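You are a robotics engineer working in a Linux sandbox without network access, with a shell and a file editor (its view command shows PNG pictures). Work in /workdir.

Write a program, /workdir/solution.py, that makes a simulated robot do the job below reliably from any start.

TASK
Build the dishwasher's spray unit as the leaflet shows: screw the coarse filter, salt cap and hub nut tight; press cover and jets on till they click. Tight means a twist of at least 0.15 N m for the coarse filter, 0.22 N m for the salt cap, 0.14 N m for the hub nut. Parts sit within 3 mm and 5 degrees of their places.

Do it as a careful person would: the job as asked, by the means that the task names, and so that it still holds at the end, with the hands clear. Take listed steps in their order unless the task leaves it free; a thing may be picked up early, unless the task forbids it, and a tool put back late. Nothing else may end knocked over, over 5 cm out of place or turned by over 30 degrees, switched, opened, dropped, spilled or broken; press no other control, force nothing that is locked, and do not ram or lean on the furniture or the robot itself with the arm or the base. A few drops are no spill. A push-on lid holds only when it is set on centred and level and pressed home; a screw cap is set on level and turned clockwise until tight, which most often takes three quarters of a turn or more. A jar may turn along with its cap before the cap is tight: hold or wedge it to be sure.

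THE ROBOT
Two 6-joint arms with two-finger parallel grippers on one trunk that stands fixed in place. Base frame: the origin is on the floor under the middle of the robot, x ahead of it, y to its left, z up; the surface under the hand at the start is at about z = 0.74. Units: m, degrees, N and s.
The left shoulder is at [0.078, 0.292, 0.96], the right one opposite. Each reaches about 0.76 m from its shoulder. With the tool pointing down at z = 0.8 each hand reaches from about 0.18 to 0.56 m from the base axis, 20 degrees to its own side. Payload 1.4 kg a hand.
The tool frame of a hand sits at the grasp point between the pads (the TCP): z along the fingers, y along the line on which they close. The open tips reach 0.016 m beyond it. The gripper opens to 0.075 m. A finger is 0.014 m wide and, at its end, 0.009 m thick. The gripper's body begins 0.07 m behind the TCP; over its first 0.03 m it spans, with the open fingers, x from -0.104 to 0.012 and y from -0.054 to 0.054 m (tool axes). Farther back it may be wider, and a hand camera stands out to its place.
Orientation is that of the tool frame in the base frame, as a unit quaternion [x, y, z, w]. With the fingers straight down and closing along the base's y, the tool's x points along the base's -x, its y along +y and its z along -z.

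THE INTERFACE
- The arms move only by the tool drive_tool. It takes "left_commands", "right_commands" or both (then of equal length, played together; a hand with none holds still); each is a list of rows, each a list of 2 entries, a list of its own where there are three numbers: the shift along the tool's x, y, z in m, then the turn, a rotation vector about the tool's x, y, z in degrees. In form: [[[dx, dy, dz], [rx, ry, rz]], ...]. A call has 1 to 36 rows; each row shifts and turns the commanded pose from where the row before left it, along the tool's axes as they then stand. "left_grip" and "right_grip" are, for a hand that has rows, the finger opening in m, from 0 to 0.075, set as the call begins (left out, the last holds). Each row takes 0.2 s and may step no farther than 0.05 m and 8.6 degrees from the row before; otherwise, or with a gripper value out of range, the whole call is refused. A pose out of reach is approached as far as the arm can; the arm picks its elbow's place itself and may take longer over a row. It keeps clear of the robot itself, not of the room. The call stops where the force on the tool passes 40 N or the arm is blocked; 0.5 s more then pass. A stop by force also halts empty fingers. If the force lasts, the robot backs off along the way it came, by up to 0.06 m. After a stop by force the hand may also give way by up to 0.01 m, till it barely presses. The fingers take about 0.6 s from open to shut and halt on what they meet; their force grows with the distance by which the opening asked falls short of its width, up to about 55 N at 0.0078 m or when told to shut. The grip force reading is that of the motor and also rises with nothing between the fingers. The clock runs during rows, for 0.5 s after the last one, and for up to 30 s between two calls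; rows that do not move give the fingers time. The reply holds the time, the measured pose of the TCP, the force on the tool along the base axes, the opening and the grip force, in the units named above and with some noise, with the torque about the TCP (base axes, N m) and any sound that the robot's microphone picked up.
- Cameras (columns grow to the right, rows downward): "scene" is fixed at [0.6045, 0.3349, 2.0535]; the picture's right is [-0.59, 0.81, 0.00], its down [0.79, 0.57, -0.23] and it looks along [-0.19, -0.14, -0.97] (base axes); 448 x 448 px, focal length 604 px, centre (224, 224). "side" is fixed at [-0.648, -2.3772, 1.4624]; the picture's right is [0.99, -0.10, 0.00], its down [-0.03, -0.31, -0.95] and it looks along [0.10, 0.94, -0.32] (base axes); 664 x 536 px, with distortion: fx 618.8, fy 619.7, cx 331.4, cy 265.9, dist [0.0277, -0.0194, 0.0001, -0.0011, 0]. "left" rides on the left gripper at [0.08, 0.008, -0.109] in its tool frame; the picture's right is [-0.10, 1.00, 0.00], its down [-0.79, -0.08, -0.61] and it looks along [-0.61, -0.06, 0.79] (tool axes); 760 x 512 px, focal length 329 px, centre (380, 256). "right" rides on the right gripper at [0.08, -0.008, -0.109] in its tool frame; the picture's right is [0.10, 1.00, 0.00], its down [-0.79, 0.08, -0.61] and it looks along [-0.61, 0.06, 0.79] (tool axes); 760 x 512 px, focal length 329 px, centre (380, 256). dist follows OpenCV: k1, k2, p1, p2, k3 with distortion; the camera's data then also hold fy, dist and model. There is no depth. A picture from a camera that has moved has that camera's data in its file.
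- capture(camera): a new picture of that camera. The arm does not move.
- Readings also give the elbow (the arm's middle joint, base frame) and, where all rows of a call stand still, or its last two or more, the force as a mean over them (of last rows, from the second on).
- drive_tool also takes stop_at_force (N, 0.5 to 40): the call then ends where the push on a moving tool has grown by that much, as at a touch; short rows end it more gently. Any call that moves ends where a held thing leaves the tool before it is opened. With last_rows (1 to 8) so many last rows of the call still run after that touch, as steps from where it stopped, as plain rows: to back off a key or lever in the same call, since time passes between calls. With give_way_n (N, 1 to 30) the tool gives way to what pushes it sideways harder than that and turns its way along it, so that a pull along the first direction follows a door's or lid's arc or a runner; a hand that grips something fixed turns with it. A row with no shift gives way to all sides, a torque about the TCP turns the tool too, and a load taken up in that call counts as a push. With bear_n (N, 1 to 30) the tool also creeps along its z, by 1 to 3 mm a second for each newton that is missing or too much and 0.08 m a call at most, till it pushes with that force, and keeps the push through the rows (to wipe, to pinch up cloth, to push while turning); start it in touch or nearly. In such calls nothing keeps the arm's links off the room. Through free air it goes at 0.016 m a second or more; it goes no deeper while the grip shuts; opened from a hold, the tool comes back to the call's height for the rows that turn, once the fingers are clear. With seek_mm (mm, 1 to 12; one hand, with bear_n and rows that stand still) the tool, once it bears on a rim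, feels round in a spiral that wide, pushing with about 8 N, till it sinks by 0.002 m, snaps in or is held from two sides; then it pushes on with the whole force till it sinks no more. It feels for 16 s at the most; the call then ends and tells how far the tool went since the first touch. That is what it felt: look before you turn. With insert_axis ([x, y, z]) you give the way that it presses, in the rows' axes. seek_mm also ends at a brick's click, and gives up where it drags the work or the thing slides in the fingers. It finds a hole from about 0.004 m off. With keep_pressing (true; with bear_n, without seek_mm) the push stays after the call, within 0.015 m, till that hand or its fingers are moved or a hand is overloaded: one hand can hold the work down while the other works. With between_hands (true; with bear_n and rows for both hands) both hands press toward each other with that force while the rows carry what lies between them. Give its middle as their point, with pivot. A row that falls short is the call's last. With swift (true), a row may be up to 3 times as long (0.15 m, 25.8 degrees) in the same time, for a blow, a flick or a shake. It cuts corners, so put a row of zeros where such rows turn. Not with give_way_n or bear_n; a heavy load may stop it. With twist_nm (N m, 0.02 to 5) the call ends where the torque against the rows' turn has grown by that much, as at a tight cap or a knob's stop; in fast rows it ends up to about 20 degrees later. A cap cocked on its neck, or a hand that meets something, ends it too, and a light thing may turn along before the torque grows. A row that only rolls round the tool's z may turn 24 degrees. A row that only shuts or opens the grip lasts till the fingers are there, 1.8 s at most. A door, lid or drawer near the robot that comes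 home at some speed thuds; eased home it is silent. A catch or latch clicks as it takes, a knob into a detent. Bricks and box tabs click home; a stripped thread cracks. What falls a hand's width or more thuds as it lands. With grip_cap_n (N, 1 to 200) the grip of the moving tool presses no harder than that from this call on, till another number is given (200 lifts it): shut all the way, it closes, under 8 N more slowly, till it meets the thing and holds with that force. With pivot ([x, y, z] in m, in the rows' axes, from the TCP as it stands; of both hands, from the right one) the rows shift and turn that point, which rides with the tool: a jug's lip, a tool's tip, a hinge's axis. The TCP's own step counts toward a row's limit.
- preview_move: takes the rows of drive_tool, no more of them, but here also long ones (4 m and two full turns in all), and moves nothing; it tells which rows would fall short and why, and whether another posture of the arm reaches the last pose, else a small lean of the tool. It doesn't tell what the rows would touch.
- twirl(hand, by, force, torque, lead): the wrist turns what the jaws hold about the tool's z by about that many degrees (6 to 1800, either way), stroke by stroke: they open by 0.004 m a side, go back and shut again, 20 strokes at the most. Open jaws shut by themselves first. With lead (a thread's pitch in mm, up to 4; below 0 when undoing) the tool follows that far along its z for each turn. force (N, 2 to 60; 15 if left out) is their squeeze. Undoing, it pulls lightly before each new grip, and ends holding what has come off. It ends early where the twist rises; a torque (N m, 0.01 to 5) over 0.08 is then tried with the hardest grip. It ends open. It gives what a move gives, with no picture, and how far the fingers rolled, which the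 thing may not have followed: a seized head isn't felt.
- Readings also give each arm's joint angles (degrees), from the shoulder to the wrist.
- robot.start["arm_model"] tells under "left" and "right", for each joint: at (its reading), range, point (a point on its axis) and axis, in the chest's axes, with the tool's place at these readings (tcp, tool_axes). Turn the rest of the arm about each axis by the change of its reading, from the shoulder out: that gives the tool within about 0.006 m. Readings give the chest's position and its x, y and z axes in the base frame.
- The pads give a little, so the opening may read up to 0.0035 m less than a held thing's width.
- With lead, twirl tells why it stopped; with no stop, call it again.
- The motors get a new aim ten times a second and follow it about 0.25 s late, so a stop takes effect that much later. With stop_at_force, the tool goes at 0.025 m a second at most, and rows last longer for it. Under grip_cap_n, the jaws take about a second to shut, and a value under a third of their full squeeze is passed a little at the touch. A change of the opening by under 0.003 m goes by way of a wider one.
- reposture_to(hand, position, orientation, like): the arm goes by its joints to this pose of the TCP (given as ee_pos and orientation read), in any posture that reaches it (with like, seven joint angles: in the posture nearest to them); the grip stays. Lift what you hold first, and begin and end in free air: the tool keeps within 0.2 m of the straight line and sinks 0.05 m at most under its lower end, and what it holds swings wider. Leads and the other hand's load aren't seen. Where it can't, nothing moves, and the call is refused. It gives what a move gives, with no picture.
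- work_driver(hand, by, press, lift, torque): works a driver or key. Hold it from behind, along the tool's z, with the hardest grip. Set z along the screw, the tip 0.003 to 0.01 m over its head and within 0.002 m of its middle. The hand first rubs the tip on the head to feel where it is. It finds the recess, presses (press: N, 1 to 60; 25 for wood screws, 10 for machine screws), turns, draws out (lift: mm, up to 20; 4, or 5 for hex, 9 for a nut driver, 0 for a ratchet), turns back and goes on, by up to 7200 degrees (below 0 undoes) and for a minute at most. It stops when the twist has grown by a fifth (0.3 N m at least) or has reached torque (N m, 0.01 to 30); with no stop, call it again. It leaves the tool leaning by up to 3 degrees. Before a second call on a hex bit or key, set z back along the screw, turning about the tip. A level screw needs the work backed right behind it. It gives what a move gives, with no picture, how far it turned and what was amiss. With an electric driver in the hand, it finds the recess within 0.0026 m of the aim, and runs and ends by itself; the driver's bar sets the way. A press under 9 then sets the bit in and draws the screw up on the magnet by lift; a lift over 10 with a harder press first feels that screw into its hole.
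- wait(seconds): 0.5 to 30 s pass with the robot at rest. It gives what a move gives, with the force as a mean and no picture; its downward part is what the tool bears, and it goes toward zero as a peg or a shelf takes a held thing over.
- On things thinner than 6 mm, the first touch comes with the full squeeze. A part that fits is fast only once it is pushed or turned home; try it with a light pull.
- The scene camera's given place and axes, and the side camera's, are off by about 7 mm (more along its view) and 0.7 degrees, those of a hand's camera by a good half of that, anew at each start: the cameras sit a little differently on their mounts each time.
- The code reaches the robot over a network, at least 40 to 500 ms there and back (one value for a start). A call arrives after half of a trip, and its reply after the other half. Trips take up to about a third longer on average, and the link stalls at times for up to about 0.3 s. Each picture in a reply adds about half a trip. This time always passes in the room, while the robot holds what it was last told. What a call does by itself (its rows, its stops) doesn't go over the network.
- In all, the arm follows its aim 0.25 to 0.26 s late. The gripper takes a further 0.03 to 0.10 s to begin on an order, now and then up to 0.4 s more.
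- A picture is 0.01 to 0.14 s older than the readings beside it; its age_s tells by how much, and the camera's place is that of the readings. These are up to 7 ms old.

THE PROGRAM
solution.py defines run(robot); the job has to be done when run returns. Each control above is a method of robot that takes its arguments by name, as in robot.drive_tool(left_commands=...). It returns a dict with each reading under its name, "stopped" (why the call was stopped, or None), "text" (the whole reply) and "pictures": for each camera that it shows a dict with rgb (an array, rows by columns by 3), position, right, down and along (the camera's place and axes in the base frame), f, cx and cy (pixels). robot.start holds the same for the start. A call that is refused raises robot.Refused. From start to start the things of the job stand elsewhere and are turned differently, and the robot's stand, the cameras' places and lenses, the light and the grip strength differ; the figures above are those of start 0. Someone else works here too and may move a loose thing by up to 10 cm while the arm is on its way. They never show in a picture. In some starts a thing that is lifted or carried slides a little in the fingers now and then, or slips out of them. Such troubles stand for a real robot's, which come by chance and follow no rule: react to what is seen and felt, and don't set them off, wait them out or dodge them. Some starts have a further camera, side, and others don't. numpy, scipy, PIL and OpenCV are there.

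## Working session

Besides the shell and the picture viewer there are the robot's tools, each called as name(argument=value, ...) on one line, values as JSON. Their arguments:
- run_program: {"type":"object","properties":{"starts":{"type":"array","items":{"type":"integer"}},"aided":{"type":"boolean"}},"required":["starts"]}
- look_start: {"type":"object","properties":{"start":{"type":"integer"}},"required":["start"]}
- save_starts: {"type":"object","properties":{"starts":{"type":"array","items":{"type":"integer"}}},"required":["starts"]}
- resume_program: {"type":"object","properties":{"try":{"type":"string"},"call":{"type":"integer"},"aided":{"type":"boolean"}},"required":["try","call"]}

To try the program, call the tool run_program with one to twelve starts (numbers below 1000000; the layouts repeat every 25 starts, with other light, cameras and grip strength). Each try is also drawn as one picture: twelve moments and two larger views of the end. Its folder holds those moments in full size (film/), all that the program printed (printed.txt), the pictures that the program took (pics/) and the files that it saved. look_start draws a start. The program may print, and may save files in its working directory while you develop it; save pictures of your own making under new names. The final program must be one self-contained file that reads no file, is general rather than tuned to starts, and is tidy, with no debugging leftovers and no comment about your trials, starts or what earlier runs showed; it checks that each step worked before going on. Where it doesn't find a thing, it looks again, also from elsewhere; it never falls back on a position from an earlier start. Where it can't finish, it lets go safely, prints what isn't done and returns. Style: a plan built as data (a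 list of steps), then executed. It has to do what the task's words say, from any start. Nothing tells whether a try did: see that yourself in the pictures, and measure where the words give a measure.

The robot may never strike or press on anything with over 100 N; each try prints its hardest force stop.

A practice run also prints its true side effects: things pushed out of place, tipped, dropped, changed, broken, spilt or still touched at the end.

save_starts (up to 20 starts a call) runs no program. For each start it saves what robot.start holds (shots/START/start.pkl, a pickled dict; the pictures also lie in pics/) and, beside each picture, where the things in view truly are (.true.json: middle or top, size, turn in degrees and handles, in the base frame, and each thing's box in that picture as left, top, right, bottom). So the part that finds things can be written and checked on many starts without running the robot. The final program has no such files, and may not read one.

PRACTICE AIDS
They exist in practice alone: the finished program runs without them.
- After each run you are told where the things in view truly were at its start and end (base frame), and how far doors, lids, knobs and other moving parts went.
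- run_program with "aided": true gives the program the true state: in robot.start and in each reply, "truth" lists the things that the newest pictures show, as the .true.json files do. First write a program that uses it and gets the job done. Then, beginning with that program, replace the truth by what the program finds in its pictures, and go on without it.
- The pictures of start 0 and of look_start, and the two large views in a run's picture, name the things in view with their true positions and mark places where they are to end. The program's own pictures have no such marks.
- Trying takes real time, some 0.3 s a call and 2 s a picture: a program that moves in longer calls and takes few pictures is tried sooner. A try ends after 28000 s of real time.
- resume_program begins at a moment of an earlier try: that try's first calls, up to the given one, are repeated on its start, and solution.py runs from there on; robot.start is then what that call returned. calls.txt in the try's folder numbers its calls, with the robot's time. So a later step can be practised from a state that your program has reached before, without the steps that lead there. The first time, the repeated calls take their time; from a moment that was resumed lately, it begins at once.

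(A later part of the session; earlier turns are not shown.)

```bash
cd /workdir; cat src/vision.py src/world.py
```

```text
# ---------------------------------------------------------------- pictures

OPPONENT = np.float32([(1 / 3, 1 / 3, 1 / 3), (1, -1, 0), (0.5, 0.5, -1)])


def spread(shift, degrees):
    """A covariance for a pose: shift in mm and turn in degrees, each as one number or one for each axis."""
    return np.diag(np.r_[np.ones(3) * shift / 1000, np.radians(np.ones(3) * degrees)] ** 2 + 1e-12)


def reframed(covariance, rotation):
    both = np.kron(np.eye(2), rotation)
    return both @ covariance @ both.T


def sample(image, pixels):
    flat = pixels.astype(np.float32).reshape(len(pixels), -1, 2)
    return cv2.remap(image, flat, None, cv2.INTER_LINEAR, borderMode=cv2.BORDER_REPLICATE).reshape(pixels.shape[:-1] + image.shape[2:])


def contrast(step, cue):
    """How well colour steps (inside minus outside) agree with the cues; with no cue, any step counts."""
    return np.where(cue.any(-1), np.sum(step * cue, -1), np.linalg.norm(step * (1, 1.3, 1.3), axis=-1))


def hidden(eye, points, things, margin=0.001):
    """Which points lie behind the things, given as pairs of shape and pose."""
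    behind = np.zeros(len(points), bool)
    for shape, at in things:
        behind |= shape.hides(apply(inverse(at), eye), apply(inverse(at), points), margin)
    return behind


@dataclass
class Fit:
    pose: np.ndarray
    information: np.ndarray = None
    share: float = 0.0
    count: int = 0

    def good(self, share=0.6, count=12):
        return self.share >= share and self.count >= count


class Picture:
    """A hand camera's picture, white-balanced on the grey fingers, with that camera's pose and the pixels that they leave free."""

    def __init__(self, shot, camera, mount, width):
        self.f, self.centre, self.camera = shot["f"], np.array([shot["cx"], shot["cy"]]) - 0.5, mount
        hand = np.zeros(shot["rgb"].shape[:2], np.uint8)
        for side in (1, -1):
            beyond = np.array([(0.006, 0.026, -0.060), (0.006, 0.026, -0.085), (-0.06, 0.002, -0.085), (-0.06, 0.002, -0.04)])
            corners = np.vstack([finger_corners(width, side), (beyond + (0, width / 2, 0)) * (1, side, 1)])
            cv2.fillPoly(hand, [np.int32(self.project(corners) + 0.5)], 1)
        grey = np.median(shot["rgb"][:380][hand[:380] > 0], 0) + 1
        self.rgb = shot["rgb"].astype(np.float32) * np.float32(grey.mean() / grey)
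        self.colour = self.rgb @ OPPONENT.T
        rail = self.project([(0.006, -0.07, -0.058), (0.006, 0.07, -0.058), (0.006, 0.07, -0.1), (0.006, -0.07, -0.1)])
        cv2.fillPoly(hand, [np.int32(rail)], 1)
        self.free = cv2.dilate(hand, np.ones((7, 7), np.uint8)) == 0
        self.free[:2] = self.free[430:] = self.free[:, :2] = self.free[:, -2:] = False
        self.camera = camera

    def project(self, points):
        local = apply(inverse(self.camera), points)
        return local[..., :2] / np.maximum(local[..., 2:], 0.005) * self.f + self.centre

    def shows(self, pixels):
        whole = np.clip(pixels + 0.5, 0, np.array(self.free.shape[::-1]) - 1).astype(int)
        return self.free[whole[..., 1], whole[..., 0]]

    def screens(self, shape, at, others):
        """Those of the other things that may stand between the camera and this one."""
        def cone(shape, at):
            ray = apply(at, shape.bounds.mean(0)) - self.camera[:3, 3]
            sine = np.linalg.norm(np.ptp(shape.bounds, axis=0)) / 2 / np.linalg.norm(ray)
            return unit(ray), np.arcsin(sine) if sine < 1 else np.pi
        ray, half = cone(shape, at)
        return [other for other in others if np.arccos(min(1, cone(*other)[0] @ ray)) < half + cone(*other)[1] + 0.05]

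    def edges(self, shape, at, others=(), masked=True):
        """The shape's edge points that should show: their indices, places, pixels and outward normals in the picture."""
        eye = apply(inverse(at), self.camera[:3, 3])
        local, out, seen = shape.outline(eye)
        seen &= ~shape.hides(eye, local + 0.0008 * out + 0.002 * unit(eye - local))
        points = apply(at, local)
        pixels = self.project(points)
        if masked:
            seen &= self.shows(pixels)
        seen[seen] = ~hidden(self.camera[:3, 3], points[seen], others)
        index = np.flatnonzero(seen)
        along = unit(self.project(apply(at, local[index] + 1e-4 * shape.edges[index, 3:6])) - pixels[index])
        normals = along[:, ::-1] * (-1, 1)
        outward = self.project(apply(at, local[index] + 1e-4 * out[index])) - pixels[index]
        return index, points[index], pixels[index], normals * np.sign(np.sum(normals * outward, 1, keepdims=True))

    def probe(self, pixels, normals, offsets):
        """The colours across each edge point at these offsets, averaged a little along the edge."""
        along = normals[:, ::-1] * (-1, 1)
        line = pixels[:, None] + offsets[:, None] * normals[:, None]
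        return sum(sample(self.colour, line + step * along[:, None]) for step in (-1.2, 0, 1.2)) / 3

    def sweep(self, shape, at, reach, others=(), masked=True):
        """Slides the shape's outline over the picture, up to reach pixels: the best score and its shift."""
        index, _, pixels, normals = self.edges(shape, at, others, masked)
        if len(index) < 8:
            return 0.0, np.zeros(2)
        keep = slice(None, None, 1 + len(index) // 110)
        pixels, normals, cues = pixels[keep], normals[keep], shape.edges[index[keep], 14:]
        steps = np.linspace(-reach, reach, 2 * min(15, int(reach / 1.5 + 0.99)) + 1)
        shifts = np.stack(np.meshgrid(steps, steps), -1).reshape(-1, 2)
        gap = max(1.8, reach / 15)
        moved = pixels[:, None] + shifts
        step = sample(self.colour, moved - gap * normals[:, None]) - sample(self.colour, moved + gap * normals[:, None])
        strength = np.maximum(contrast(step, cues[:, None]), 0)
        score = np.mean(strength / (strength + 25) * (self.shows(moved) if masked else 1), 0)
        best = np.argmax(score * (1 - 0.1 * np.sum(shifts ** 2, 1) / max(reach, 1) ** 2))
        return score[best], shifts[best]

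    def fit(self, shape, start, covariance, others=(), reach=0.0, masked=True, guess=None):
        """The pose near start (known to within covariance) at which the shape's edges lie on the picture's."""
        at, stiffness, bias = start if guess is None else guess, np.linalg.inv(covariance), 0.0
        prior = np.block([[stiffness, np.zeros((6, 1))], [np.zeros((1, 6)), 1 / 0.25 ** 2]])
        others = self.screens(shape, at, others)
        shift = self.sweep(shape, at, reach, others, masked)[1] if reach else np.zeros(2)
        for span in (7, 5, 4, 3, 2.5, 2, 2) if reach else (4, 3, 2.5, 2, 2):
            index, points, pixels, normals = self.edges(shape, at, others, masked)
            if len(index) < 6:
                return Fit(start)
            offsets = np.arange(-span - 1.5, span + 1.6, 0.5)
            colours = self.probe(pixels + shift, normals, offsets)
            strength = contrast(colours[:, :-4] - colours[:, 4:], shape.edges[index, None, 14:])
            before, middle, after = strength[:, :-2], strength[:, 1:-1], strength[:, 2:]
            peaks = np.where((middle >= before) & (middle > after), np.maximum(middle, 0), 0)
            best = np.arange(len(index)), np.argmax(np.sqrt(peaks) * np.exp(-(offsets[3:-3] / span) ** 2), 1)
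            fine = 0.25 * (before[best] - after[best]) / (before[best] - 2 * middle[best] + after[best] - 1e-6)
            gaps = offsets[3:-3][best[1]] + np.clip(fine, -0.25, 0.25) + normals @ shift - bias
            clear = np.clip((peaks[best] - 4) / 16, 0, 1)

            local = apply(inverse(self.camera), points)
            slope = np.c_[normals, -np.sum(normals * local[:, :2], 1) / local[:, 2]] * self.f / local[:, 2:] @ self.camera[:3, :3].T
            jacobian = np.c_[slope, np.cross(points - at[:3, 3], slope), np.ones(len(index))]
            misses, error = gaps - normals @ shift, np.r_[difference(at, start), bias]
            for _ in range(3):
                weights = clear / (1 + (misses / (0.35 * span)) ** 2) ** 2 / 0.7 ** 2
                normal = jacobian.T @ (weights[:, None] * jacobian)
                step = np.linalg.solve(normal + prior, jacobian.T @ (weights * gaps) - prior @ error)
                misses = gaps - jacobian @ step
            at, bias, shift = nudged(at, step[:6]), bias + step[6], np.zeros(2)
        hits = (np.abs(misses) < 1.0) & (clear > 0.15)
        information = normal[:6, :6] - np.outer(normal[:6, 6], normal[:6, 6]) / (normal[6, 6] + prior[6, 6])
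        return Fit(at, information, hits.mean(), int(hits.sum()))

    def plan(self, height, low, high, cell, others=(), steep=0.45):
        """This picture's colours as seen from straight above on a level plane, where they are valid, and their places."""
        xs, ys = (np.arange(a, b, cell) for a, b in zip(low, high))
        points = np.stack([*np.meshgrid(xs, ys, indexing="ij"), np.full((len(xs), len(ys)), height)], -1)
        pixels = self.project(points)
        valid = self.shows(pixels) & (unit(self.camera[:3, 3] - points)[..., 2] > steep)
        valid[valid] = ~hidden(self.camera[:3, 3], points[valid], others)
        return sample(cv2.blur(self.colour, (2, 2)), pixels + 0.5), valid, points


def ring_mean(image, valid, inner, outer, cell):
    """The mean of a plan view over a ring around each cell, and the share of that ring that is valid."""
    size = int(outer / cell + 1)
    radius = np.hypot(*np.mgrid[-size:size + 1, -size:size + 1]) * cell
    kernel = np.float32(np.clip((outer - radius) / cell + 0.5, 0, 1) * (np.clip((radius - inner) / cell + 0.5, 0, 1) if inner else 1))
    total, share = (cv2.filter2D(np.float32(a), -1, kernel / kernel.sum(), borderType=cv2.BORDER_CONSTANT) for a in (image * valid, valid))
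    return total / np.maximum(share, 0.05), share


def peaks_of(score, least, apart, most):
    """The cells of the highest peaks of a score, apart cells from each other."""
    score, found = score.copy(), []
    while len(found) < most and score.max() > least:
        i, j = np.unravel_index(np.argmax(score), score.shape)
        found.append((i, j))
        score[max(0, i - apart):i + apart + 1, max(0, j - apart):j + apart + 1] = least
    return found


def find_tub(picture):
    """Looks for the salt neck, a light ring with dark inside and around it, and turns the tub's outline about it."""
    cell, fits = 0.002, []
    colour, valid, points = picture.plan(NECK_TOP, (-0.3, -0.7), (0.4, 0.7), cell)
    light = np.log(colour[..., 0] + 10)
    (inside, _), (ring, seen), (around, _) = (ring_mean(light, valid, *band, cell) for band in ((0, 0.012), (0.016, 0.020), (0.025, 0.031)))
    for i, j in peaks_of((ring - np.maximum(inside, around)) * (seen > 0.6), 0.12, 10, 3):
        starts = [pose(points[i, j] - turn(Z, angle) @ (*NECK, NECK_TOP), turn(Z, angle)) for angle in range(-80, 81, 4)]
        scores = np.array([[picture.sweep(TUB, at, 9)[0] * len(picture.edges(TUB, at)[0]) ** 0.5] for at in starts])
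        for k, _ in peaks_of(scores, 0, 1, 3):
            fit = picture.fit(TUB, starts[k], spread(10, 3), reach=10)
            fits.append(picture.fit(TUB, starts[k], spread(10, 3), reach=4, guess=fit.pose))
            if fits[-1].good(0.86, 150):
                return fits[-1]
    return Fit(pose())


def find_fingers(picture, width, depths):
    """Where the tool lies in a picture whose camera stands at its supposed mount."""
    shape, view = fingers_shape(width), picture.camera[:3, 2]
    starts = sorted((pose(depth * view) for depth in depths), key=lambda at: -picture.sweep(shape, at, 30, masked=False)[0])
    fits = [picture.fit(shape, pose(), spread(4, 0.3), reach=30, masked=False, guess=start) for start in starts[:3]]
    fits = [picture.fit(shape, pose(), spread(4, 0.3), reach=4, masked=False, guess=fit.pose) for fit in fits]
    return max(fits, key=lambda fit: fit.count)


def likeness(picture, colour, points, paint):
    """From 0 to 1, how well a plan view matches a paint; white must also outshine the bench around it. Also which cells have the bench behind them."""
    light, eye = colour[..., 0], picture.camera[:3, 3]
    backed = eye[0] + (points[..., 0] - eye[0]) * eye[2] / (eye[2] - points[..., 2]) > BENCH_EDGE
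    match = np.clip(1.6 - np.linalg.norm(colour[..., 1:] / (3 * light[..., None] + 10) - paint[:2], axis=-1) / paint[2], 0, 1)
    if paint is WHITE_PAINT and backed.any():
        ground = np.where(backed, light, np.median(light[backed]))
        match *= np.clip(5 * light / (cv2.medianBlur(np.uint8(np.minimum(ground, 255)), 35) + 1.0) - 5.1, 0, 1)
    return match, backed


@lru_cache(maxsize=None)
def stencil(kind, angle, cell):
    """A filter that weighs a part's top view against a band around it."""
    size = int(kind.radius / cell) + 6
    grid = np.stack([*np.mgrid[-size:size + 1, -size:size + 1] * cell, np.zeros((2 * size + 1,) * 2)], -1)
    inside = np.uint8(kind.shape.hides(100 * Z, grid.reshape(-1, 3) @ turn(Z, angle)).reshape(grid.shape[:2]))
    away = cv2.distanceTransform(1 - inside, cv2.DIST_L2, 3)
    band = (away > 1.5) & (away < 5)
    return np.float32(inside / inside.sum() - band / band.sum())


def candidates(picture, kind, level, area, others):
    """The poses within an area, standing at that level, at which the picture has a patch of a part's colour and form."""
    cell = 0.002 if kind.radius < 0.05 else 0.004
    colour, valid, points = picture.plan(level + kind.face, *area, cell, others)
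    match = np.float32((likeness(picture, colour, points, kind.paint)[0] - 0.5) * valid)
    angles = np.arange(0, kind.period or 1, 5 if kind.radius > 0.12 else 10)
    scores = np.array([cv2.filter2D(match, -1, stencil(kind, angle, cell), borderType=cv2.BORDER_CONSTANT) for angle in angles])
    for i, j in peaks_of(scores.max(0) * (points[..., 0] > BENCH_EDGE), 0.33, int(kind.radius / cell), 30 if kind.paint is WHITE_PAINT else 5):
        starts = [pose(points[i, j] - kind.face * Z, turn(Z, angle)) for angle in angles[scores[:, i, j] > 0.9 * scores[:, i, j].max()]]
        near = picture.screens(kind.shape, starts[0], others)
        yield max(starts, key=lambda at: picture.sweep(kind.shape, at, 4, near)[0]) if kind.period else starts[0]


def painted(picture, kind, at, others):
    """Whether a part's visible top has its colour; a white one must be lighter than the bench on all sides."""
    reach = np.ones(2) * max(kind.radius, 0.036)
    colour, valid, points = picture.plan(at[2, 3] + kind.face, at[:2, 3] - reach, at[:2, 3] + reach, 0.002, others, 0.2)
    match, backed = (values[valid] for values in likeness(picture, colour, points, kind.paint))
    colour, points = colour[valid], apply(inverse(at), points[valid]) * (1, 1, 0)
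    top = kind.shape.hides(100 * Z, points, -0.001)
    if not top.any() or match[top].mean() < 0.5:
        return False
    if kind.paint is WHITE_PAINT:
        band, sector = backed & (np.abs(np.hypot(*points.T[:2]) - kind.radius - 0.005) < 0.003), angle_about(Z, X, points) // 45
        return all(np.median(colour[band & (sector == k), 0]) < 0.93 * np.median(colour[top, 0]) for k in np.unique(sector[band]))
    return True


# ---------------------------------------------------------------- what stands where

@dataclass(eq=False)
class Part:
    kind: Kind
    pose: np.ndarray = None   # in the tub's frame; None while it is not known
    loose: bool = True        # False once it is in a hand or mounted
    shunned: tuple = ()       # poses of the tool in which it has been tried


class Scene:
    """The parts' places as the pictures so far have shown them."""

    def __init__(self, trunk):
        self.fixed = [(TUB, pose()), (FIXTURES, pose()), LEAFLET, (TRUNK, trunk)]
        self.parts = [Part(kind) for kind in KINDS.values() for _ in range(2 if "jet" in kind.name else 1)]
        self.rest, self.blade = self.named("washer rest")[0], self.named("spray arm")[0]

    def named(self, name):
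        return [part for part in self.parts if part.kind.name == name]

    def things(self, *but):
        return self.fixed + [(part.kind.shape, part.pose) for part in self.parts if part.pose is not None and part not in but]

    def level(self, kind, at):
        """The height at which a part would stand there: on the bench, or for a ring on the rest's bar."""
        if kind.face > 0.007 or kind.period:
            return 0.0
        return REST_TOP * (self.rest.pose is None or np.all(np.abs(apply(inverse(self.rest.pose), at[:3, 3])[:2]) < (0.062, 0.014)))

    def recognise(self, picture, part, at, flattest=0.5):
        """The part's pose if the picture shows it at about that one, and whether the place was in plain view."""
        kind, others = part.kind, picture.screens(part.kind.shape, at, self.things(part))
        whole = len(picture.edges(kind.shape, at, masked=False)[0])
        shown = len(picture.edges(kind.shape, at, others)[0]) / max(whole, 1)
        steep = unit(picture.camera[:3, 3] - at[:3, 3])[2]
        if shown < 0.55 or steep < flattest:
            return None, False
        doubt = spread((8, 8, 1.5 * (kind.radius > 0.05)), (0, 0, 8 * bool(kind.period)))
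        fit = picture.fit(kind.shape, at, doubt, others, reach=9)
        if kind.period:
            fit = picture.fit(kind.shape, at, doubt, others, reach=3, guess=fit.pose)
        if fit.good(0.64, 0.45 * whole) and (painted(picture, kind, fit.pose, others) or part.pose is not None and fit.share > 0.82):
            return fit.pose, True
        return None, shown > 0.8 and steep > 0.6

    def free(self, part, at):
        """Whether the part could stand there without being in or on a fixture or a larger thing."""
        cores = [apply(at, part.kind.spheres[:, :3] * (1, 1, flat)) for flat in (1, 0.1)]
        smaller = [other for other in self.parts[self.parts.index(part):] if other.kind is not part.kind]
        return all(np.mean(shape.distance(apply(inverse(there), core)) < 0) < 0.25 for shape, there in self.things(part, *smaller) for core in cores)

    def update(self, picture):
        """Follows the loose parts that a picture shows and searches it for missing ones. Returns those it saw."""
        seen = []
        for part in (part for part in self.parts if part.loose):
            found = None
            if part.pose is not None:
                part.pose[2, 3] = self.level(part.kind, part.pose)
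                found, plain = self.recognise(picture, part, part.pose)
                part.pose = found if plain else part.pose
            if part.pose is not None and not self.free(part, part.pose):
                part.pose = found = None
            if part.pose is None:
                part.pose = found = self.search(picture, part)
            if found is not None:
                found[2, 3] = self.level(part.kind, found)
                seen.append(part)
        return seen

    def search(self, picture, part):
        for level in {self.level(part.kind, self.rest.pose), 0.0} if self.rest.pose is not None else {self.level(part.kind, pose())}:
            for at in candidates(picture, part.kind, level, AREA, self.fixed[:1]):
                if self.level(part.kind, at) == level and self.free(part, at):
                    found = self.recognise(picture, part, at)[0]
                    if found is not None and self.free(part, found):
                        return found
        return None
```

```bash
cd /workdir; cat src/arm.py src/planner.py
```

```text
# ---------------------------------------------------------------- arms

JOINTS = [0, 1, 3, 4, 5, 6]
DOWN = np.diag([-1.0, 1.0, -1.0])
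OPEN = 0.075
PLAY = np.array([0.13, 0.25, 0.17, 0.22, 0.22, 0.2])   # degrees by which each joint trails its command
STIFFNESS = 620    # N for each metre by which the command lies below what the tool touches
LEAST_ELBOW = 25   # degrees; a straighter arm follows badly
STILL = [[0, 0, 0], [0, 0, 0]]


def exact(axes):
    """The rotation nearest to three rounded axes."""
    return Rotation.from_matrix(np.transpose(axes)).as_matrix()


def camera_of(shot):
    return pose(shot["position"], exact([shot["right"], shot["down"], shot["along"]]))


def eased(length, pace):
    """The shares of a way at each row, for a soft start and end."""
    return (1 - np.cos(np.linspace(0, np.pi, int(1.5 * length / pace) + 2)[1:, None])) / 2


class Chain:
    """An arm's kinematics as its motors know them: a swivel, three parallel joints and a wrist. Angles in degrees."""

    def __init__(self, model, chest):
        self.home, self.limits, points, axes = (np.array(model[key], float)[JOINTS] for key in ("at", "range", "point", "axis"))
        self.limits[2, 0] = LEAST_ELBOW
        self.points, self.axes = apply(chest, points), unit(axes) @ chest[:3, :3].T
        self.tool = chest @ pose(model["tcp"], exact(model["tool_axes"]))
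        self.wrist = self.points[5] + self.axes[5] * dot(self.points[4] - self.points[5], self.axes[5])

    def forward(self, joints):
        T = self.tool
        for i in reversed(range(6)):
            rotation = turn(self.axes[i], joints[..., i] - self.home[i])
            T = pose(self.points[i] - rotation @ self.points[i], rotation) @ T
        return T

    def solve(self, T):
        """The joints for poses; where one is too far, the elbow's angle lies below its limit."""
        (swivel, hinge, _, _, side, shaft), points = self.axes, self.points
        rotation = T[..., :3, :3] @ self.tool[:3, :3].T
        wrist = T[..., :3, 3] + turned(rotation, self.wrist - self.tool[:3, 3]) - points[0]
        swing = angle_about(swivel, self.wrist - points[0], wrist)
        rotation, wrist = turn(swivel, -swing) @ rotation, points[0] + turned(turn(swivel, -swing), wrist)
        new_shaft = turned(rotation, shaft)
        new_side = unit(np.cross(hinge, new_shaft)) * np.sign(dot(side, np.cross(hinge, shaft)))
        pitch = angle_about(hinge, side, new_side)
        yaw = angle_about(new_side, turned(turn(hinge, pitch), shaft), new_shaft)
        roll = angle_about(new_shaft, new_side, turned(rotation, side))
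        span = wrist + turned(turn(hinge, pitch), points[3] - self.wrist) - points[1]
        upper, fore, span = (v - dot(v, hinge)[..., None] * hinge for v in (points[2] - points[1], points[3] - points[2], span))
        cosine = (dot(span, span) - dot(upper, upper) - dot(fore, fore)) / (2 * np.sqrt(dot(upper, upper) * dot(fore, fore)))
        elbow = np.degrees(np.arccos(np.clip(cosine, -1, 1))) - angle_about(hinge, upper, fore)
        kept = np.maximum(elbow, LEAST_ELBOW - self.home[2])
        shoulder = angle_about(hinge, upper + turned(turn(hinge, kept), fore), span)
        return wrap(self.home + np.stack([swing, shoulder, elbow, pitch - shoulder - kept, yaw, roll], -1))

    def slack(self, joints):
        """How many degrees the joints stay within their limits."""
        return np.minimum(joints - self.limits[:, 0], self.limits[:, 1] - joints).min(-1)


class Arm:
    """One arm. Its errors (joint offsets, sag, base, camera mount) turn readings into true poses and back."""

    DOUBT = np.r_[[0.4] * 3, [2.2] * 3, [0.0015] * 3, np.radians([0.15, 0.3, 0.2]), [0.004] * 3, np.radians([0.3] * 3)]
    EASY = np.array([0.0, 30, 90, 60, 90, 0])

    def __init__(self, robot, hand):
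        self.robot, self.hand, self.side = robot, hand, 1 if hand == "left" else -1
        start = robot.start
        self.chain = Chain(start["arm_model"][hand], pose(start["chest position"], exact(start["chest axes"])))
        self.leaning, self.mount_offsets = np.zeros(6), []
        self.part, self.grip, self.hold, self.parked, self.sounds = None, None, None, False, []
        self.calibrate(np.zeros(len(self.DOUBT)), pose())
        self.read(start)
        self.given_mount = inverse(self.reading) @ camera_of(start["pictures"][hand])

    def read(self, reply):
        self.reply, self.width, self.force = reply, reply[self.hand + "_width"], reply[self.hand + "_wrist_force"]
        self.sounds += re.findall(r"snap|click|pop|crack|thud", str(reply.get("heard")))
        self.reading = pose(reply[self.hand + "_ee_pos"], Rotation.from_quat(reply[self.hand + "_orientation"]).as_matrix())
        self.joints = self.chain.solve(self.reading)

    def rest(self):
        """Waits till the arm has stopped swinging."""
        for _ in range(8):
            before = self.reading
            self.read(self.robot.wait(seconds=0.5))
            if np.abs(difference(self.reading, before)[:3]).max() < 0.00025:
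                break

    def capture(self):
        """Takes a picture at rest. The camera's place in it is the newest and finest reading of the arm."""
        self.rest()
        shot = self.robot.capture(camera=self.hand)["pictures"][self.hand]
        self.mount_offsets.append(difference(inverse(self.reading) @ camera_of(shot), self.given_mount))
        self.joints = self.chain.solve(camera_of(shot) @ inverse(nudged(self.given_mount, np.median(self.mount_offsets, 0))))
        return shot

    def bend(self, joints, errors):
        """By how much the joints truly differ from their readings: their offsets, and the sag under the arm's weight."""
        slopes = np.concatenate([np.cumsum(joints[..., 1:4], -1) - (0, 14, 0), 90 - joints[..., 4:5]], -1)
        return errors[:6] + np.sin(np.radians(slopes)) @ np.diag([0, 0.55, 0.25, 0.9, 0.4, 0])[1:5]

    def base(self, errors):
        """Where the arm is truly mounted, given that its readings are nearly right in an easy posture."""
        lean = rot(errors[9:12] + (0, -0.0168, 0))
        read, bent = self.chain.forward(np.array([self.EASY, self.EASY + self.bend(self.EASY, errors)]))[:, :3, 3]
        return pose(read - lean @ bent + errors[6:9] + (-0.0006, 0, 0.0016), lean)

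    def bent(self, joints, errors):
        return self.chain.forward(joints + self.bend(joints, errors))

    def true(self, joints):
        """Where the tool is at these readings, in the tub's frame."""
        return self.stand @ self.bent(joints, self.errors)

    def mount(self, errors=None):
        return nudged(self.given_mount, (self.errors if errors is None else errors)[12:])

    def calibrate(self, errors, tub):
        self.errors, self.stand = errors, inverse(tub) @ self.base(errors)

    def aim(self, T):
        """The joint readings at which the tool truly is at T."""
        joints = self.chain.solve(inverse(self.stand) @ T)
        return joints - self.bend(joints - self.errors[:6], self.errors)

    def reaches(self, T, spare=1.0):
        return self.chain.slack(self.aim(T)) > spare

    @property
    def tool(self):
        return self.true(self.joints)

    @property
    def twist(self):
        """The torque against a clockwise turn, with the joints' friction in it."""
        return self.reply[self.hand + "_moment"][2]

    @property
    def gripping(self):
        return abs(self.width - self.grip.width + 0.0015) < 0.004

    @property
    def held(self):
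        """Where the part in the hand is."""
        return self.tool @ inverse(self.hold)

    def call(self, rows, grip=None, **options):
        self.read(self.robot.drive_tool(**{self.hand + "_commands": rows}, **({} if grip is None else {self.hand + "_grip": float(grip)}), **options))
        return self.reply

    def follow(self, path, grip=None, play=PLAY, **options):
        """Leads the joints through a path, a row for each step, with the command ahead by the play of each joint."""
        last, commands = self.joints, [self.joints + play * self.leaning]
        for joints in path:
            moving = np.abs(joints - last) > 0.025
            self.leaning, last = np.where(moving, np.sign(joints - last), self.leaning), np.where(moving, joints, last)
            commands.append(last + play * self.leaning)
        poses = self.chain.forward(np.array(commands))
        rows = []
        for A, B in zip(poses, poses[1:]):
            step = difference(B, A)
            count = int(max(np.linalg.norm(step[:3]) / 0.049, np.linalg.norm(step[3:]) / np.radians(8.4))) + 1
            for k in range(count):
                back = (rot(step[3:] * k / count) @ A[:3, :3]).T
                rows.append([(back @ step[:3] / count).tolist(), np.degrees(back @ step[3:] / count).tolist()])
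        for k in range(0, len(rows), 36):
            if self.call(rows[k:k + 36], grip, **options)["stopped"]:
                break
        return self.reply["stopped"]

    def line(self, start, end, pace):
        """The joints along a straight way, drawn in where it is out of reach."""
        step = difference(end, start)
        return self.within_limits(self.aim(nudged(start, eased(max(np.linalg.norm(step[:3]), 0.3 * np.linalg.norm(step[3:])), pace) * step)))

    def sweep(self, start, end, pace):
        """The joints on their own straight way between two poses."""
        start, end = self.within_limits(self.aim(start)), self.within_limits(self.aim(end))
        step = difference(self.true(end), self.true(start))
        return start + eased(max(np.linalg.norm(step[:3]), np.abs(end - start).max() / 190), pace) * (end - start)

    def within_limits(self, joints):
        return np.clip(joints, self.chain.limits[:, 0], self.chain.limits[:, 1] - 0.5)

    def go(self, goal, pace=0.01, grip=None, **options):
        return self.follow(self.line(self.tool, goal, pace), grip, **options)

    def push(self, depth, force):
        """Goes down by about that much, or till it pushes with that force. Returns whether it met it."""
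        stopped = self.go(shifted(self.tool, -(depth + force / (0.8 * STIFFNESS)) * Z), 0.004, stop_at_force=force)
        self.relax()
        return bool(stopped)

    def relax(self):
        """Takes the weight off whatever the tool bears on."""
        for _ in range(4):
            if self.force[2] > 3:
                self.go(shifted(self.tool, 0.8 * self.force[2] / STIFFNESS * Z))

    def miss(self, goal):
        step = difference(goal, self.tool)
        return max(np.linalg.norm(step[:2]), 0.5 * abs(step[2]), 0.04 * np.linalg.norm(step[3:]))

    def settle(self, goal, tolerance=0.0004, tries=9):
        """Takes out what friction has left of a move, in ever smaller steps. Gives up where something is in the way."""
        strained = 0
        for _ in range(tries):
            miss = self.miss(goal)
            if miss < tolerance:
                break
            gain = 1 if miss > 0.002 else np.array([0.7, 0.7, 0.45, 0.3, 0.3, 0.3])
            stopped = self.follow(self.line(self.tool, nudged(self.tool, gain * difference(goal, self.tool)), 0.005), play=PLAY / 2)
            strained = strained + miss if self.miss(goal) > max(0.003, 0.8 * miss) else 0
            if stopped or strained > 0.008:
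                break
        return self.miss(goal)

    def approach(self, goal, pace, force, tolerance, grip=None):
        """Goes to a pose among things. Returns whether it got there. Friction stops it too, but then the next try gets farther."""
        stalls = 0
        for more in 0, 3, 3, 4, 5, 5:
            before = self.miss(goal)
            stopped = self.go(goal, pace, grip, stop_at_force=force + more)
            if more or stopped: note("approach", bool(stopped), mm(self.tool, goal), self.force)
            if self.miss(goal) < (0.003 if stopped else 0.005):
                return self.settle(goal, tolerance, 9 if tolerance < 0.001 else 5) < 0.003
            stalls += self.miss(goal) > before - 0.001
            if stalls > 1:
                break
        return False


class Calibration:
    """Finds the errors of both arms and the tub's place from all sightings of the tub and of the fingers."""

    def __init__(self, arms):
        self.arms, self.place, self.sightings = arms, np.array([0.4, 0, 0]), {arm: ([], []) for arm in arms}
        for arm in arms:
            arm.calibrate(arm.errors, self.tub)

    @staticmethod
    def on_bench(place):
        return pose((*place[:2], BENCH), turn(Z, place[2]))

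    @property
    def tub(self):
        return self.on_bench(self.place)

    def seen(self, arm, is_tub):
        return len(self.sightings[arm][is_tub])

    def add(self, arm, camera, fit, is_tub):
        """A fit made with the camera supposed there: of the tub in the room, or of the fingers in the tool's frame."""
        noise = np.linalg.inv(spread(0.6, 0.12) if is_tub else spread(0.3, 0.25))
        values, vectors = np.linalg.eigh(noise - noise @ np.linalg.solve(fit.information + noise, noise))
        if is_tub and not any(self.seen(other, True) for other in self.arms):
            self.place = np.r_[(self.tub @ fit.pose)[:2, 3], heading(self.tub @ fit.pose)]
        self.sightings[arm][is_tub].append((arm.joints, inverse(camera) @ fit.pose, (vectors * np.sqrt(np.maximum(values, 0))).T))

    def misses(self, guess):
        misses = [(guess[:3] - self.place) * 1e-3]
        for arm, errors in zip(self.arms, np.split(guess[3:] * np.tile(Arm.DOUBT, 2), 2)):
            for is_tub, sightings in enumerate(self.sightings[arm]):
                if sightings:
                    joints, seen, weights = map(np.array, zip(*sightings))
                    seen = arm.mount(errors) @ seen
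                    if is_tub:
                        seen = inverse(self.on_bench(guess)) @ arm.base(errors) @ arm.bent(joints, errors) @ seen
                    miss = turned(weights, difference(seen, pose()))
                    size = dot(miss, miss)[:, None] + 1e-9
                    misses.append((miss * np.sqrt(30 * np.log1p(size / 30) / size)).ravel())
        return np.concatenate(misses + [guess[3:]])

    def solve(self):
        guess = np.concatenate([self.place] + [arm.errors / Arm.DOUBT for arm in self.arms])
        guess = least_squares(self.misses, guess, x_scale="jac", max_nfev=12, ftol=1e-4).x
        self.place = guess[:3]
        for arm, errors in zip(self.arms, np.split(guess[3:], 2)):
            arm.calibrate(errors * Arm.DOUBT, self.tub)


# ---------------------------------------------------------------- choosing poses and ways

HOVER = 0.07        # from where a part is looked at before it is gripped
YAWS = pose(rotation=turn(Z, np.arange(0.0, 360, 6)))
TILTS = (0, 7, -7, 11, 14, -14, 18, 21, -21, 25, 29, 34, 39, 43)
SKIM = 0.009        # the height at which a cup is drawn over the bench and the tub's feet
NEVER = 1e3         # the cost of what cannot be done


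class Failure(Exception):
    """A step, or an attempt at it, cannot go on."""


class Missing(Failure):
    """A search of the whole bench has not shown a part."""


def attitude(yaw, tilt):
    """The tool pointing down, leaning toward its camera by tilt."""
    return turn(Z, np.asarray(yaw, float)) @ turn(-Y, np.asarray(tilt, float)) @ DOWN


def hold_for(grip, yaw, tilt, roll=0.0):
    """The tool's pose in a part's frame: its fingertips at the grip's height, and their pads across the part's middle."""
    rotation = attitude(0, tilt)
    lowest = min((rotation @ (x, 0, TIP))[2] for x in (-0.007, 0.007))
    pad = rotation @ (0, 0, TIP - 0.005)
    return pose((*grip.xy, grip.height), turn(Z, float(yaw)) @ turn(X, float(roll))) @ pose((-pad[0], 0, -lowest), rotation)


def gaps(tools, spheres, things, ground=0.0):
    """For each pose of the tool, how far each of its spheres stays from the bench and the things, up to 0.04 m."""
    centres, radii = np.ascontiguousarray(apply(tools, spheres[:, :3]).reshape(-1, 3).T), np.tile(spheres[:, 3], len(tools))
    nearest = np.minimum(centres[2] - ground, radii + 0.04)
    for shape, at in things:
        local = at[:3, :3].T @ centres - (at[:3, 3] @ at[:3, :3])[:, None]
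        near = np.maximum(shape.bounds[0, :, None] - local, local - shape.bounds[1, :, None]).max(0) < nearest
        if near.any():
            nearest[near] = np.minimum(nearest[near], shape.distance(local[:, near].T))
    return (nearest - radii).reshape(len(tools), len(spheres))


def strain(arm, tools):
    """The cost of tool poses for the joints: it grows toward their limits and toward a straight elbow."""
    joints = arm.aim(tools)
    slack, elbow = arm.chain.slack(joints), joints[..., 2]
    straight = np.maximum(50 - elbow, 0) / 15 + 1.5 * np.maximum(31 - elbow, 0)
    return np.where(slack > 1, 4 / np.maximum(slack, 1) + straight + np.abs(joints[..., 5]) / 400, NEVER)


def cost_of(arm, ways, width, things, firm=99):
    """The cost of short ways of the hand, given as (choices, poses along the way, 4, 4). So many first poses must be in reach."""
    spheres = hand_spheres(width)
    costs, room = np.zeros(len(ways)), np.full((len(ways), len(spheres)), 0.04)
    for k, tools in enumerate(np.swapaxes(ways, 0, 1)):
        left = costs < NEVER
        if left.any():
            costs[left] = np.maximum(costs[left], np.minimum(strain(arm, tools[left]), NEVER if k < firm else 25))
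            left = costs < NEVER
            room[left] = np.minimum(room[left], gaps(tools[left], spheres, things))
            costs[room.min(1) < -0.002] = NEVER
    tightest = room[:, spheres[:, 2] < -0.015].min(1)
    costs += 15 * (room.min(1) < -0.0005) + 12 * np.clip(1 - tightest / 0.007, 0, 2) ** 2
    return costs + np.sum(np.clip(1 - room / 0.012, 0, 2) ** 3, 1)


def screened(camera, kind, at, things):
    """The share of a part's outline that the things hide from a camera."""
    local, _, seen = kind.shape.outline(apply(inverse(at), camera[:3, 3]))
    return hidden(camera[:3, 3], apply(at, local[seen][::3]), things).mean()


def pick_costs(arm, kind, places, grip, hold, things):
    """The cost of gripping a part at each of these places, coming along the fingers with the part in view."""
    tools = places @ hold
    ways = [tools, shifted(tools, 0.02 * Z)] + [tools @ pose(-back * Z) for back in (0.015, 0.04, HOVER)]
    costs = cost_of(arm, np.stack(ways, 1), grip.opening, things, 3)
    for k in np.flatnonzero(costs < min(costs.min() + 3, NEVER)):
        costs[k] += 3 * screened(ways[-1][k] @ arm.mount(), kind, places[k], things[:1])
    return costs


def place_costs(arm, places, grip, hold, rise, things, swing=0):
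    """The cost of bringing a held part down on each of these places from that height, turning it and letting it go."""
    ways = [shifted(places @ hold, up * Z) for up in np.linspace(0, rise, 3)]
    ways += [places @ pose(rotation=turn(Z, -angle)) @ hold for angle in np.linspace(0, swing, int(np.ceil(abs(swing) / 33)) + 1)[1:]]
    return cost_of(arm, np.stack(ways, 1), grip.opening, things)


def route(arm, goal, spheres, things, pace):
    """Joints that lead up, across and down to a pose, clear of the things and above any that may have been moved.

    Where something overhangs an end of the way, the hand leaves or comes in aslant.
    """
    start, ways = arm.tool, []
    allowed = min(0.012, gaps(np.array([start, goal]), spheres, things).min()) - 0.003
    ground = 0.05 if np.linalg.norm(difference(goal, start) * (1, 1, 0, 0.1, 0.1, 0.1)) > 0.03 else -1
    shoulder = apply(arm.stand, arm.chain.points[0]) * (1, 1, 0)
    for rises in (1, 1), (1, 0.02), (0.02, 1):
        for height in np.arange(min(start[2, 3], goal[2, 3]), 0.36, 0.025):
            above, beyond = (shifted(T, np.clip(height - T[2, 3], 0, rise) * Z) for T, rise in zip((start, goal), rises))
            legs, middle = (arm.line(start, above, pace), arm.line(beyond, goal, pace)), shoulder - 0.33 * unit(shoulder) + height * Z
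            for via in ([], [pose(beyond[:3, 3], above[:3, :3])], [pose(above[:3, 3], beyond[:3, :3])],
                        [pose(middle, above[:3, :3]), pose(middle, beyond[:3, :3])]):
                stops = [above, *via, beyond]
                across = np.vstack([arm.sweep(a, b, pace) for a, b in zip(stops, stops[1:])])
                path = np.vstack([legs[0], across, legs[1]])
                needed = gaps(arm.true(path), spheres, things).min() - allowed
                wished = gaps(arm.true(across), spheres, things, ground).min() - 0.02 if ground > 0 else 0
                if min(needed, wished) >= 0:
                    return path
                ways.append((3 * min(needed, 0) + min(wished, 0) - 0.02 * height - 0.001 * len(via), needed, path))
        _, needed, path = max(ways, key=lambda way: way[0])
        if needed > -0.004:
            break
    if needed < -0.012:
        raise Failure("no free way for the " + arm.hand + " hand")
    return path


def sidestep(arm, hand, load, things):
    """The level shift after which a part that was just gripped can rise freely, as from under the tub's edge."""
    shifts = np.array([0 * X] + [far * turn(Z, angle) @ X for far in (0.008, 0.016, 0.03, 0.045) for angle in range(0, 360, 30)])
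    costs = []
    for shift in shifts:
        along = gaps(shifted(arm.tool, np.linspace(0, 1, 4)[:, None] * shift + 0.003 * Z), np.vstack([hand, load]), things, -1).min(1)
        rising = shifted(arm.tool, shift + np.arange(0.012, 0.1, 0.012)[:, None] * Z)
        room = gaps(rising, np.vstack([hand, load]), things, -1).min()
        costs.append(np.linalg.norm(shift) + 6 * max(0, 0.006 - room) + 6 * max(0, min(along[0], 0.004) - along.min())
                     + 0.1 * (not arm.reaches(rising[0])))
    return shifts[np.argmin(costs)]


def viewpoints(arm, cells, things):
    """Poses from which a hand can look over the bench, and which cells each of them shows well."""
    x, y, yaw, tilt = (g.ravel() for g in np.meshgrid(np.arange(-0.15, 0.25, 0.06), np.arange(-0.35, 0.36, 0.07), np.arange(0, 360, 30), (0, 15, 30)))
    tools = pose(np.c_[x, y, np.full(len(x), 0.17)], attitude(yaw, tilt))
    tools = tools[arm.chain.slack(arm.aim(tools)) > 5]
    tools = tools[gaps(tools, hand_spheres(OPEN), things).min(1) > 0.025]
    return tools, np.array([in_view(tool @ arm.mount(), cells, things) for tool in tools])


def in_view(camera, cells, things):
    """Which cells a hand's camera sees steeply, from near by and clear of its fingers."""
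    local = apply(inverse(camera), cells)
    across, down = (local[:, :2] / np.maximum(local[:, 2:], 0.01)).T
    far = np.linalg.norm(local, axis=1)
    shown = (np.abs(across) < 1.0) & (-0.7 < down) & (down < -0.12) & (far < 0.45) & (camera[2, 3] > 0.68 * far)
    shown[shown] = ~hidden(camera[:3, 3], cells[shown], things, 0.004)
    return shown
```

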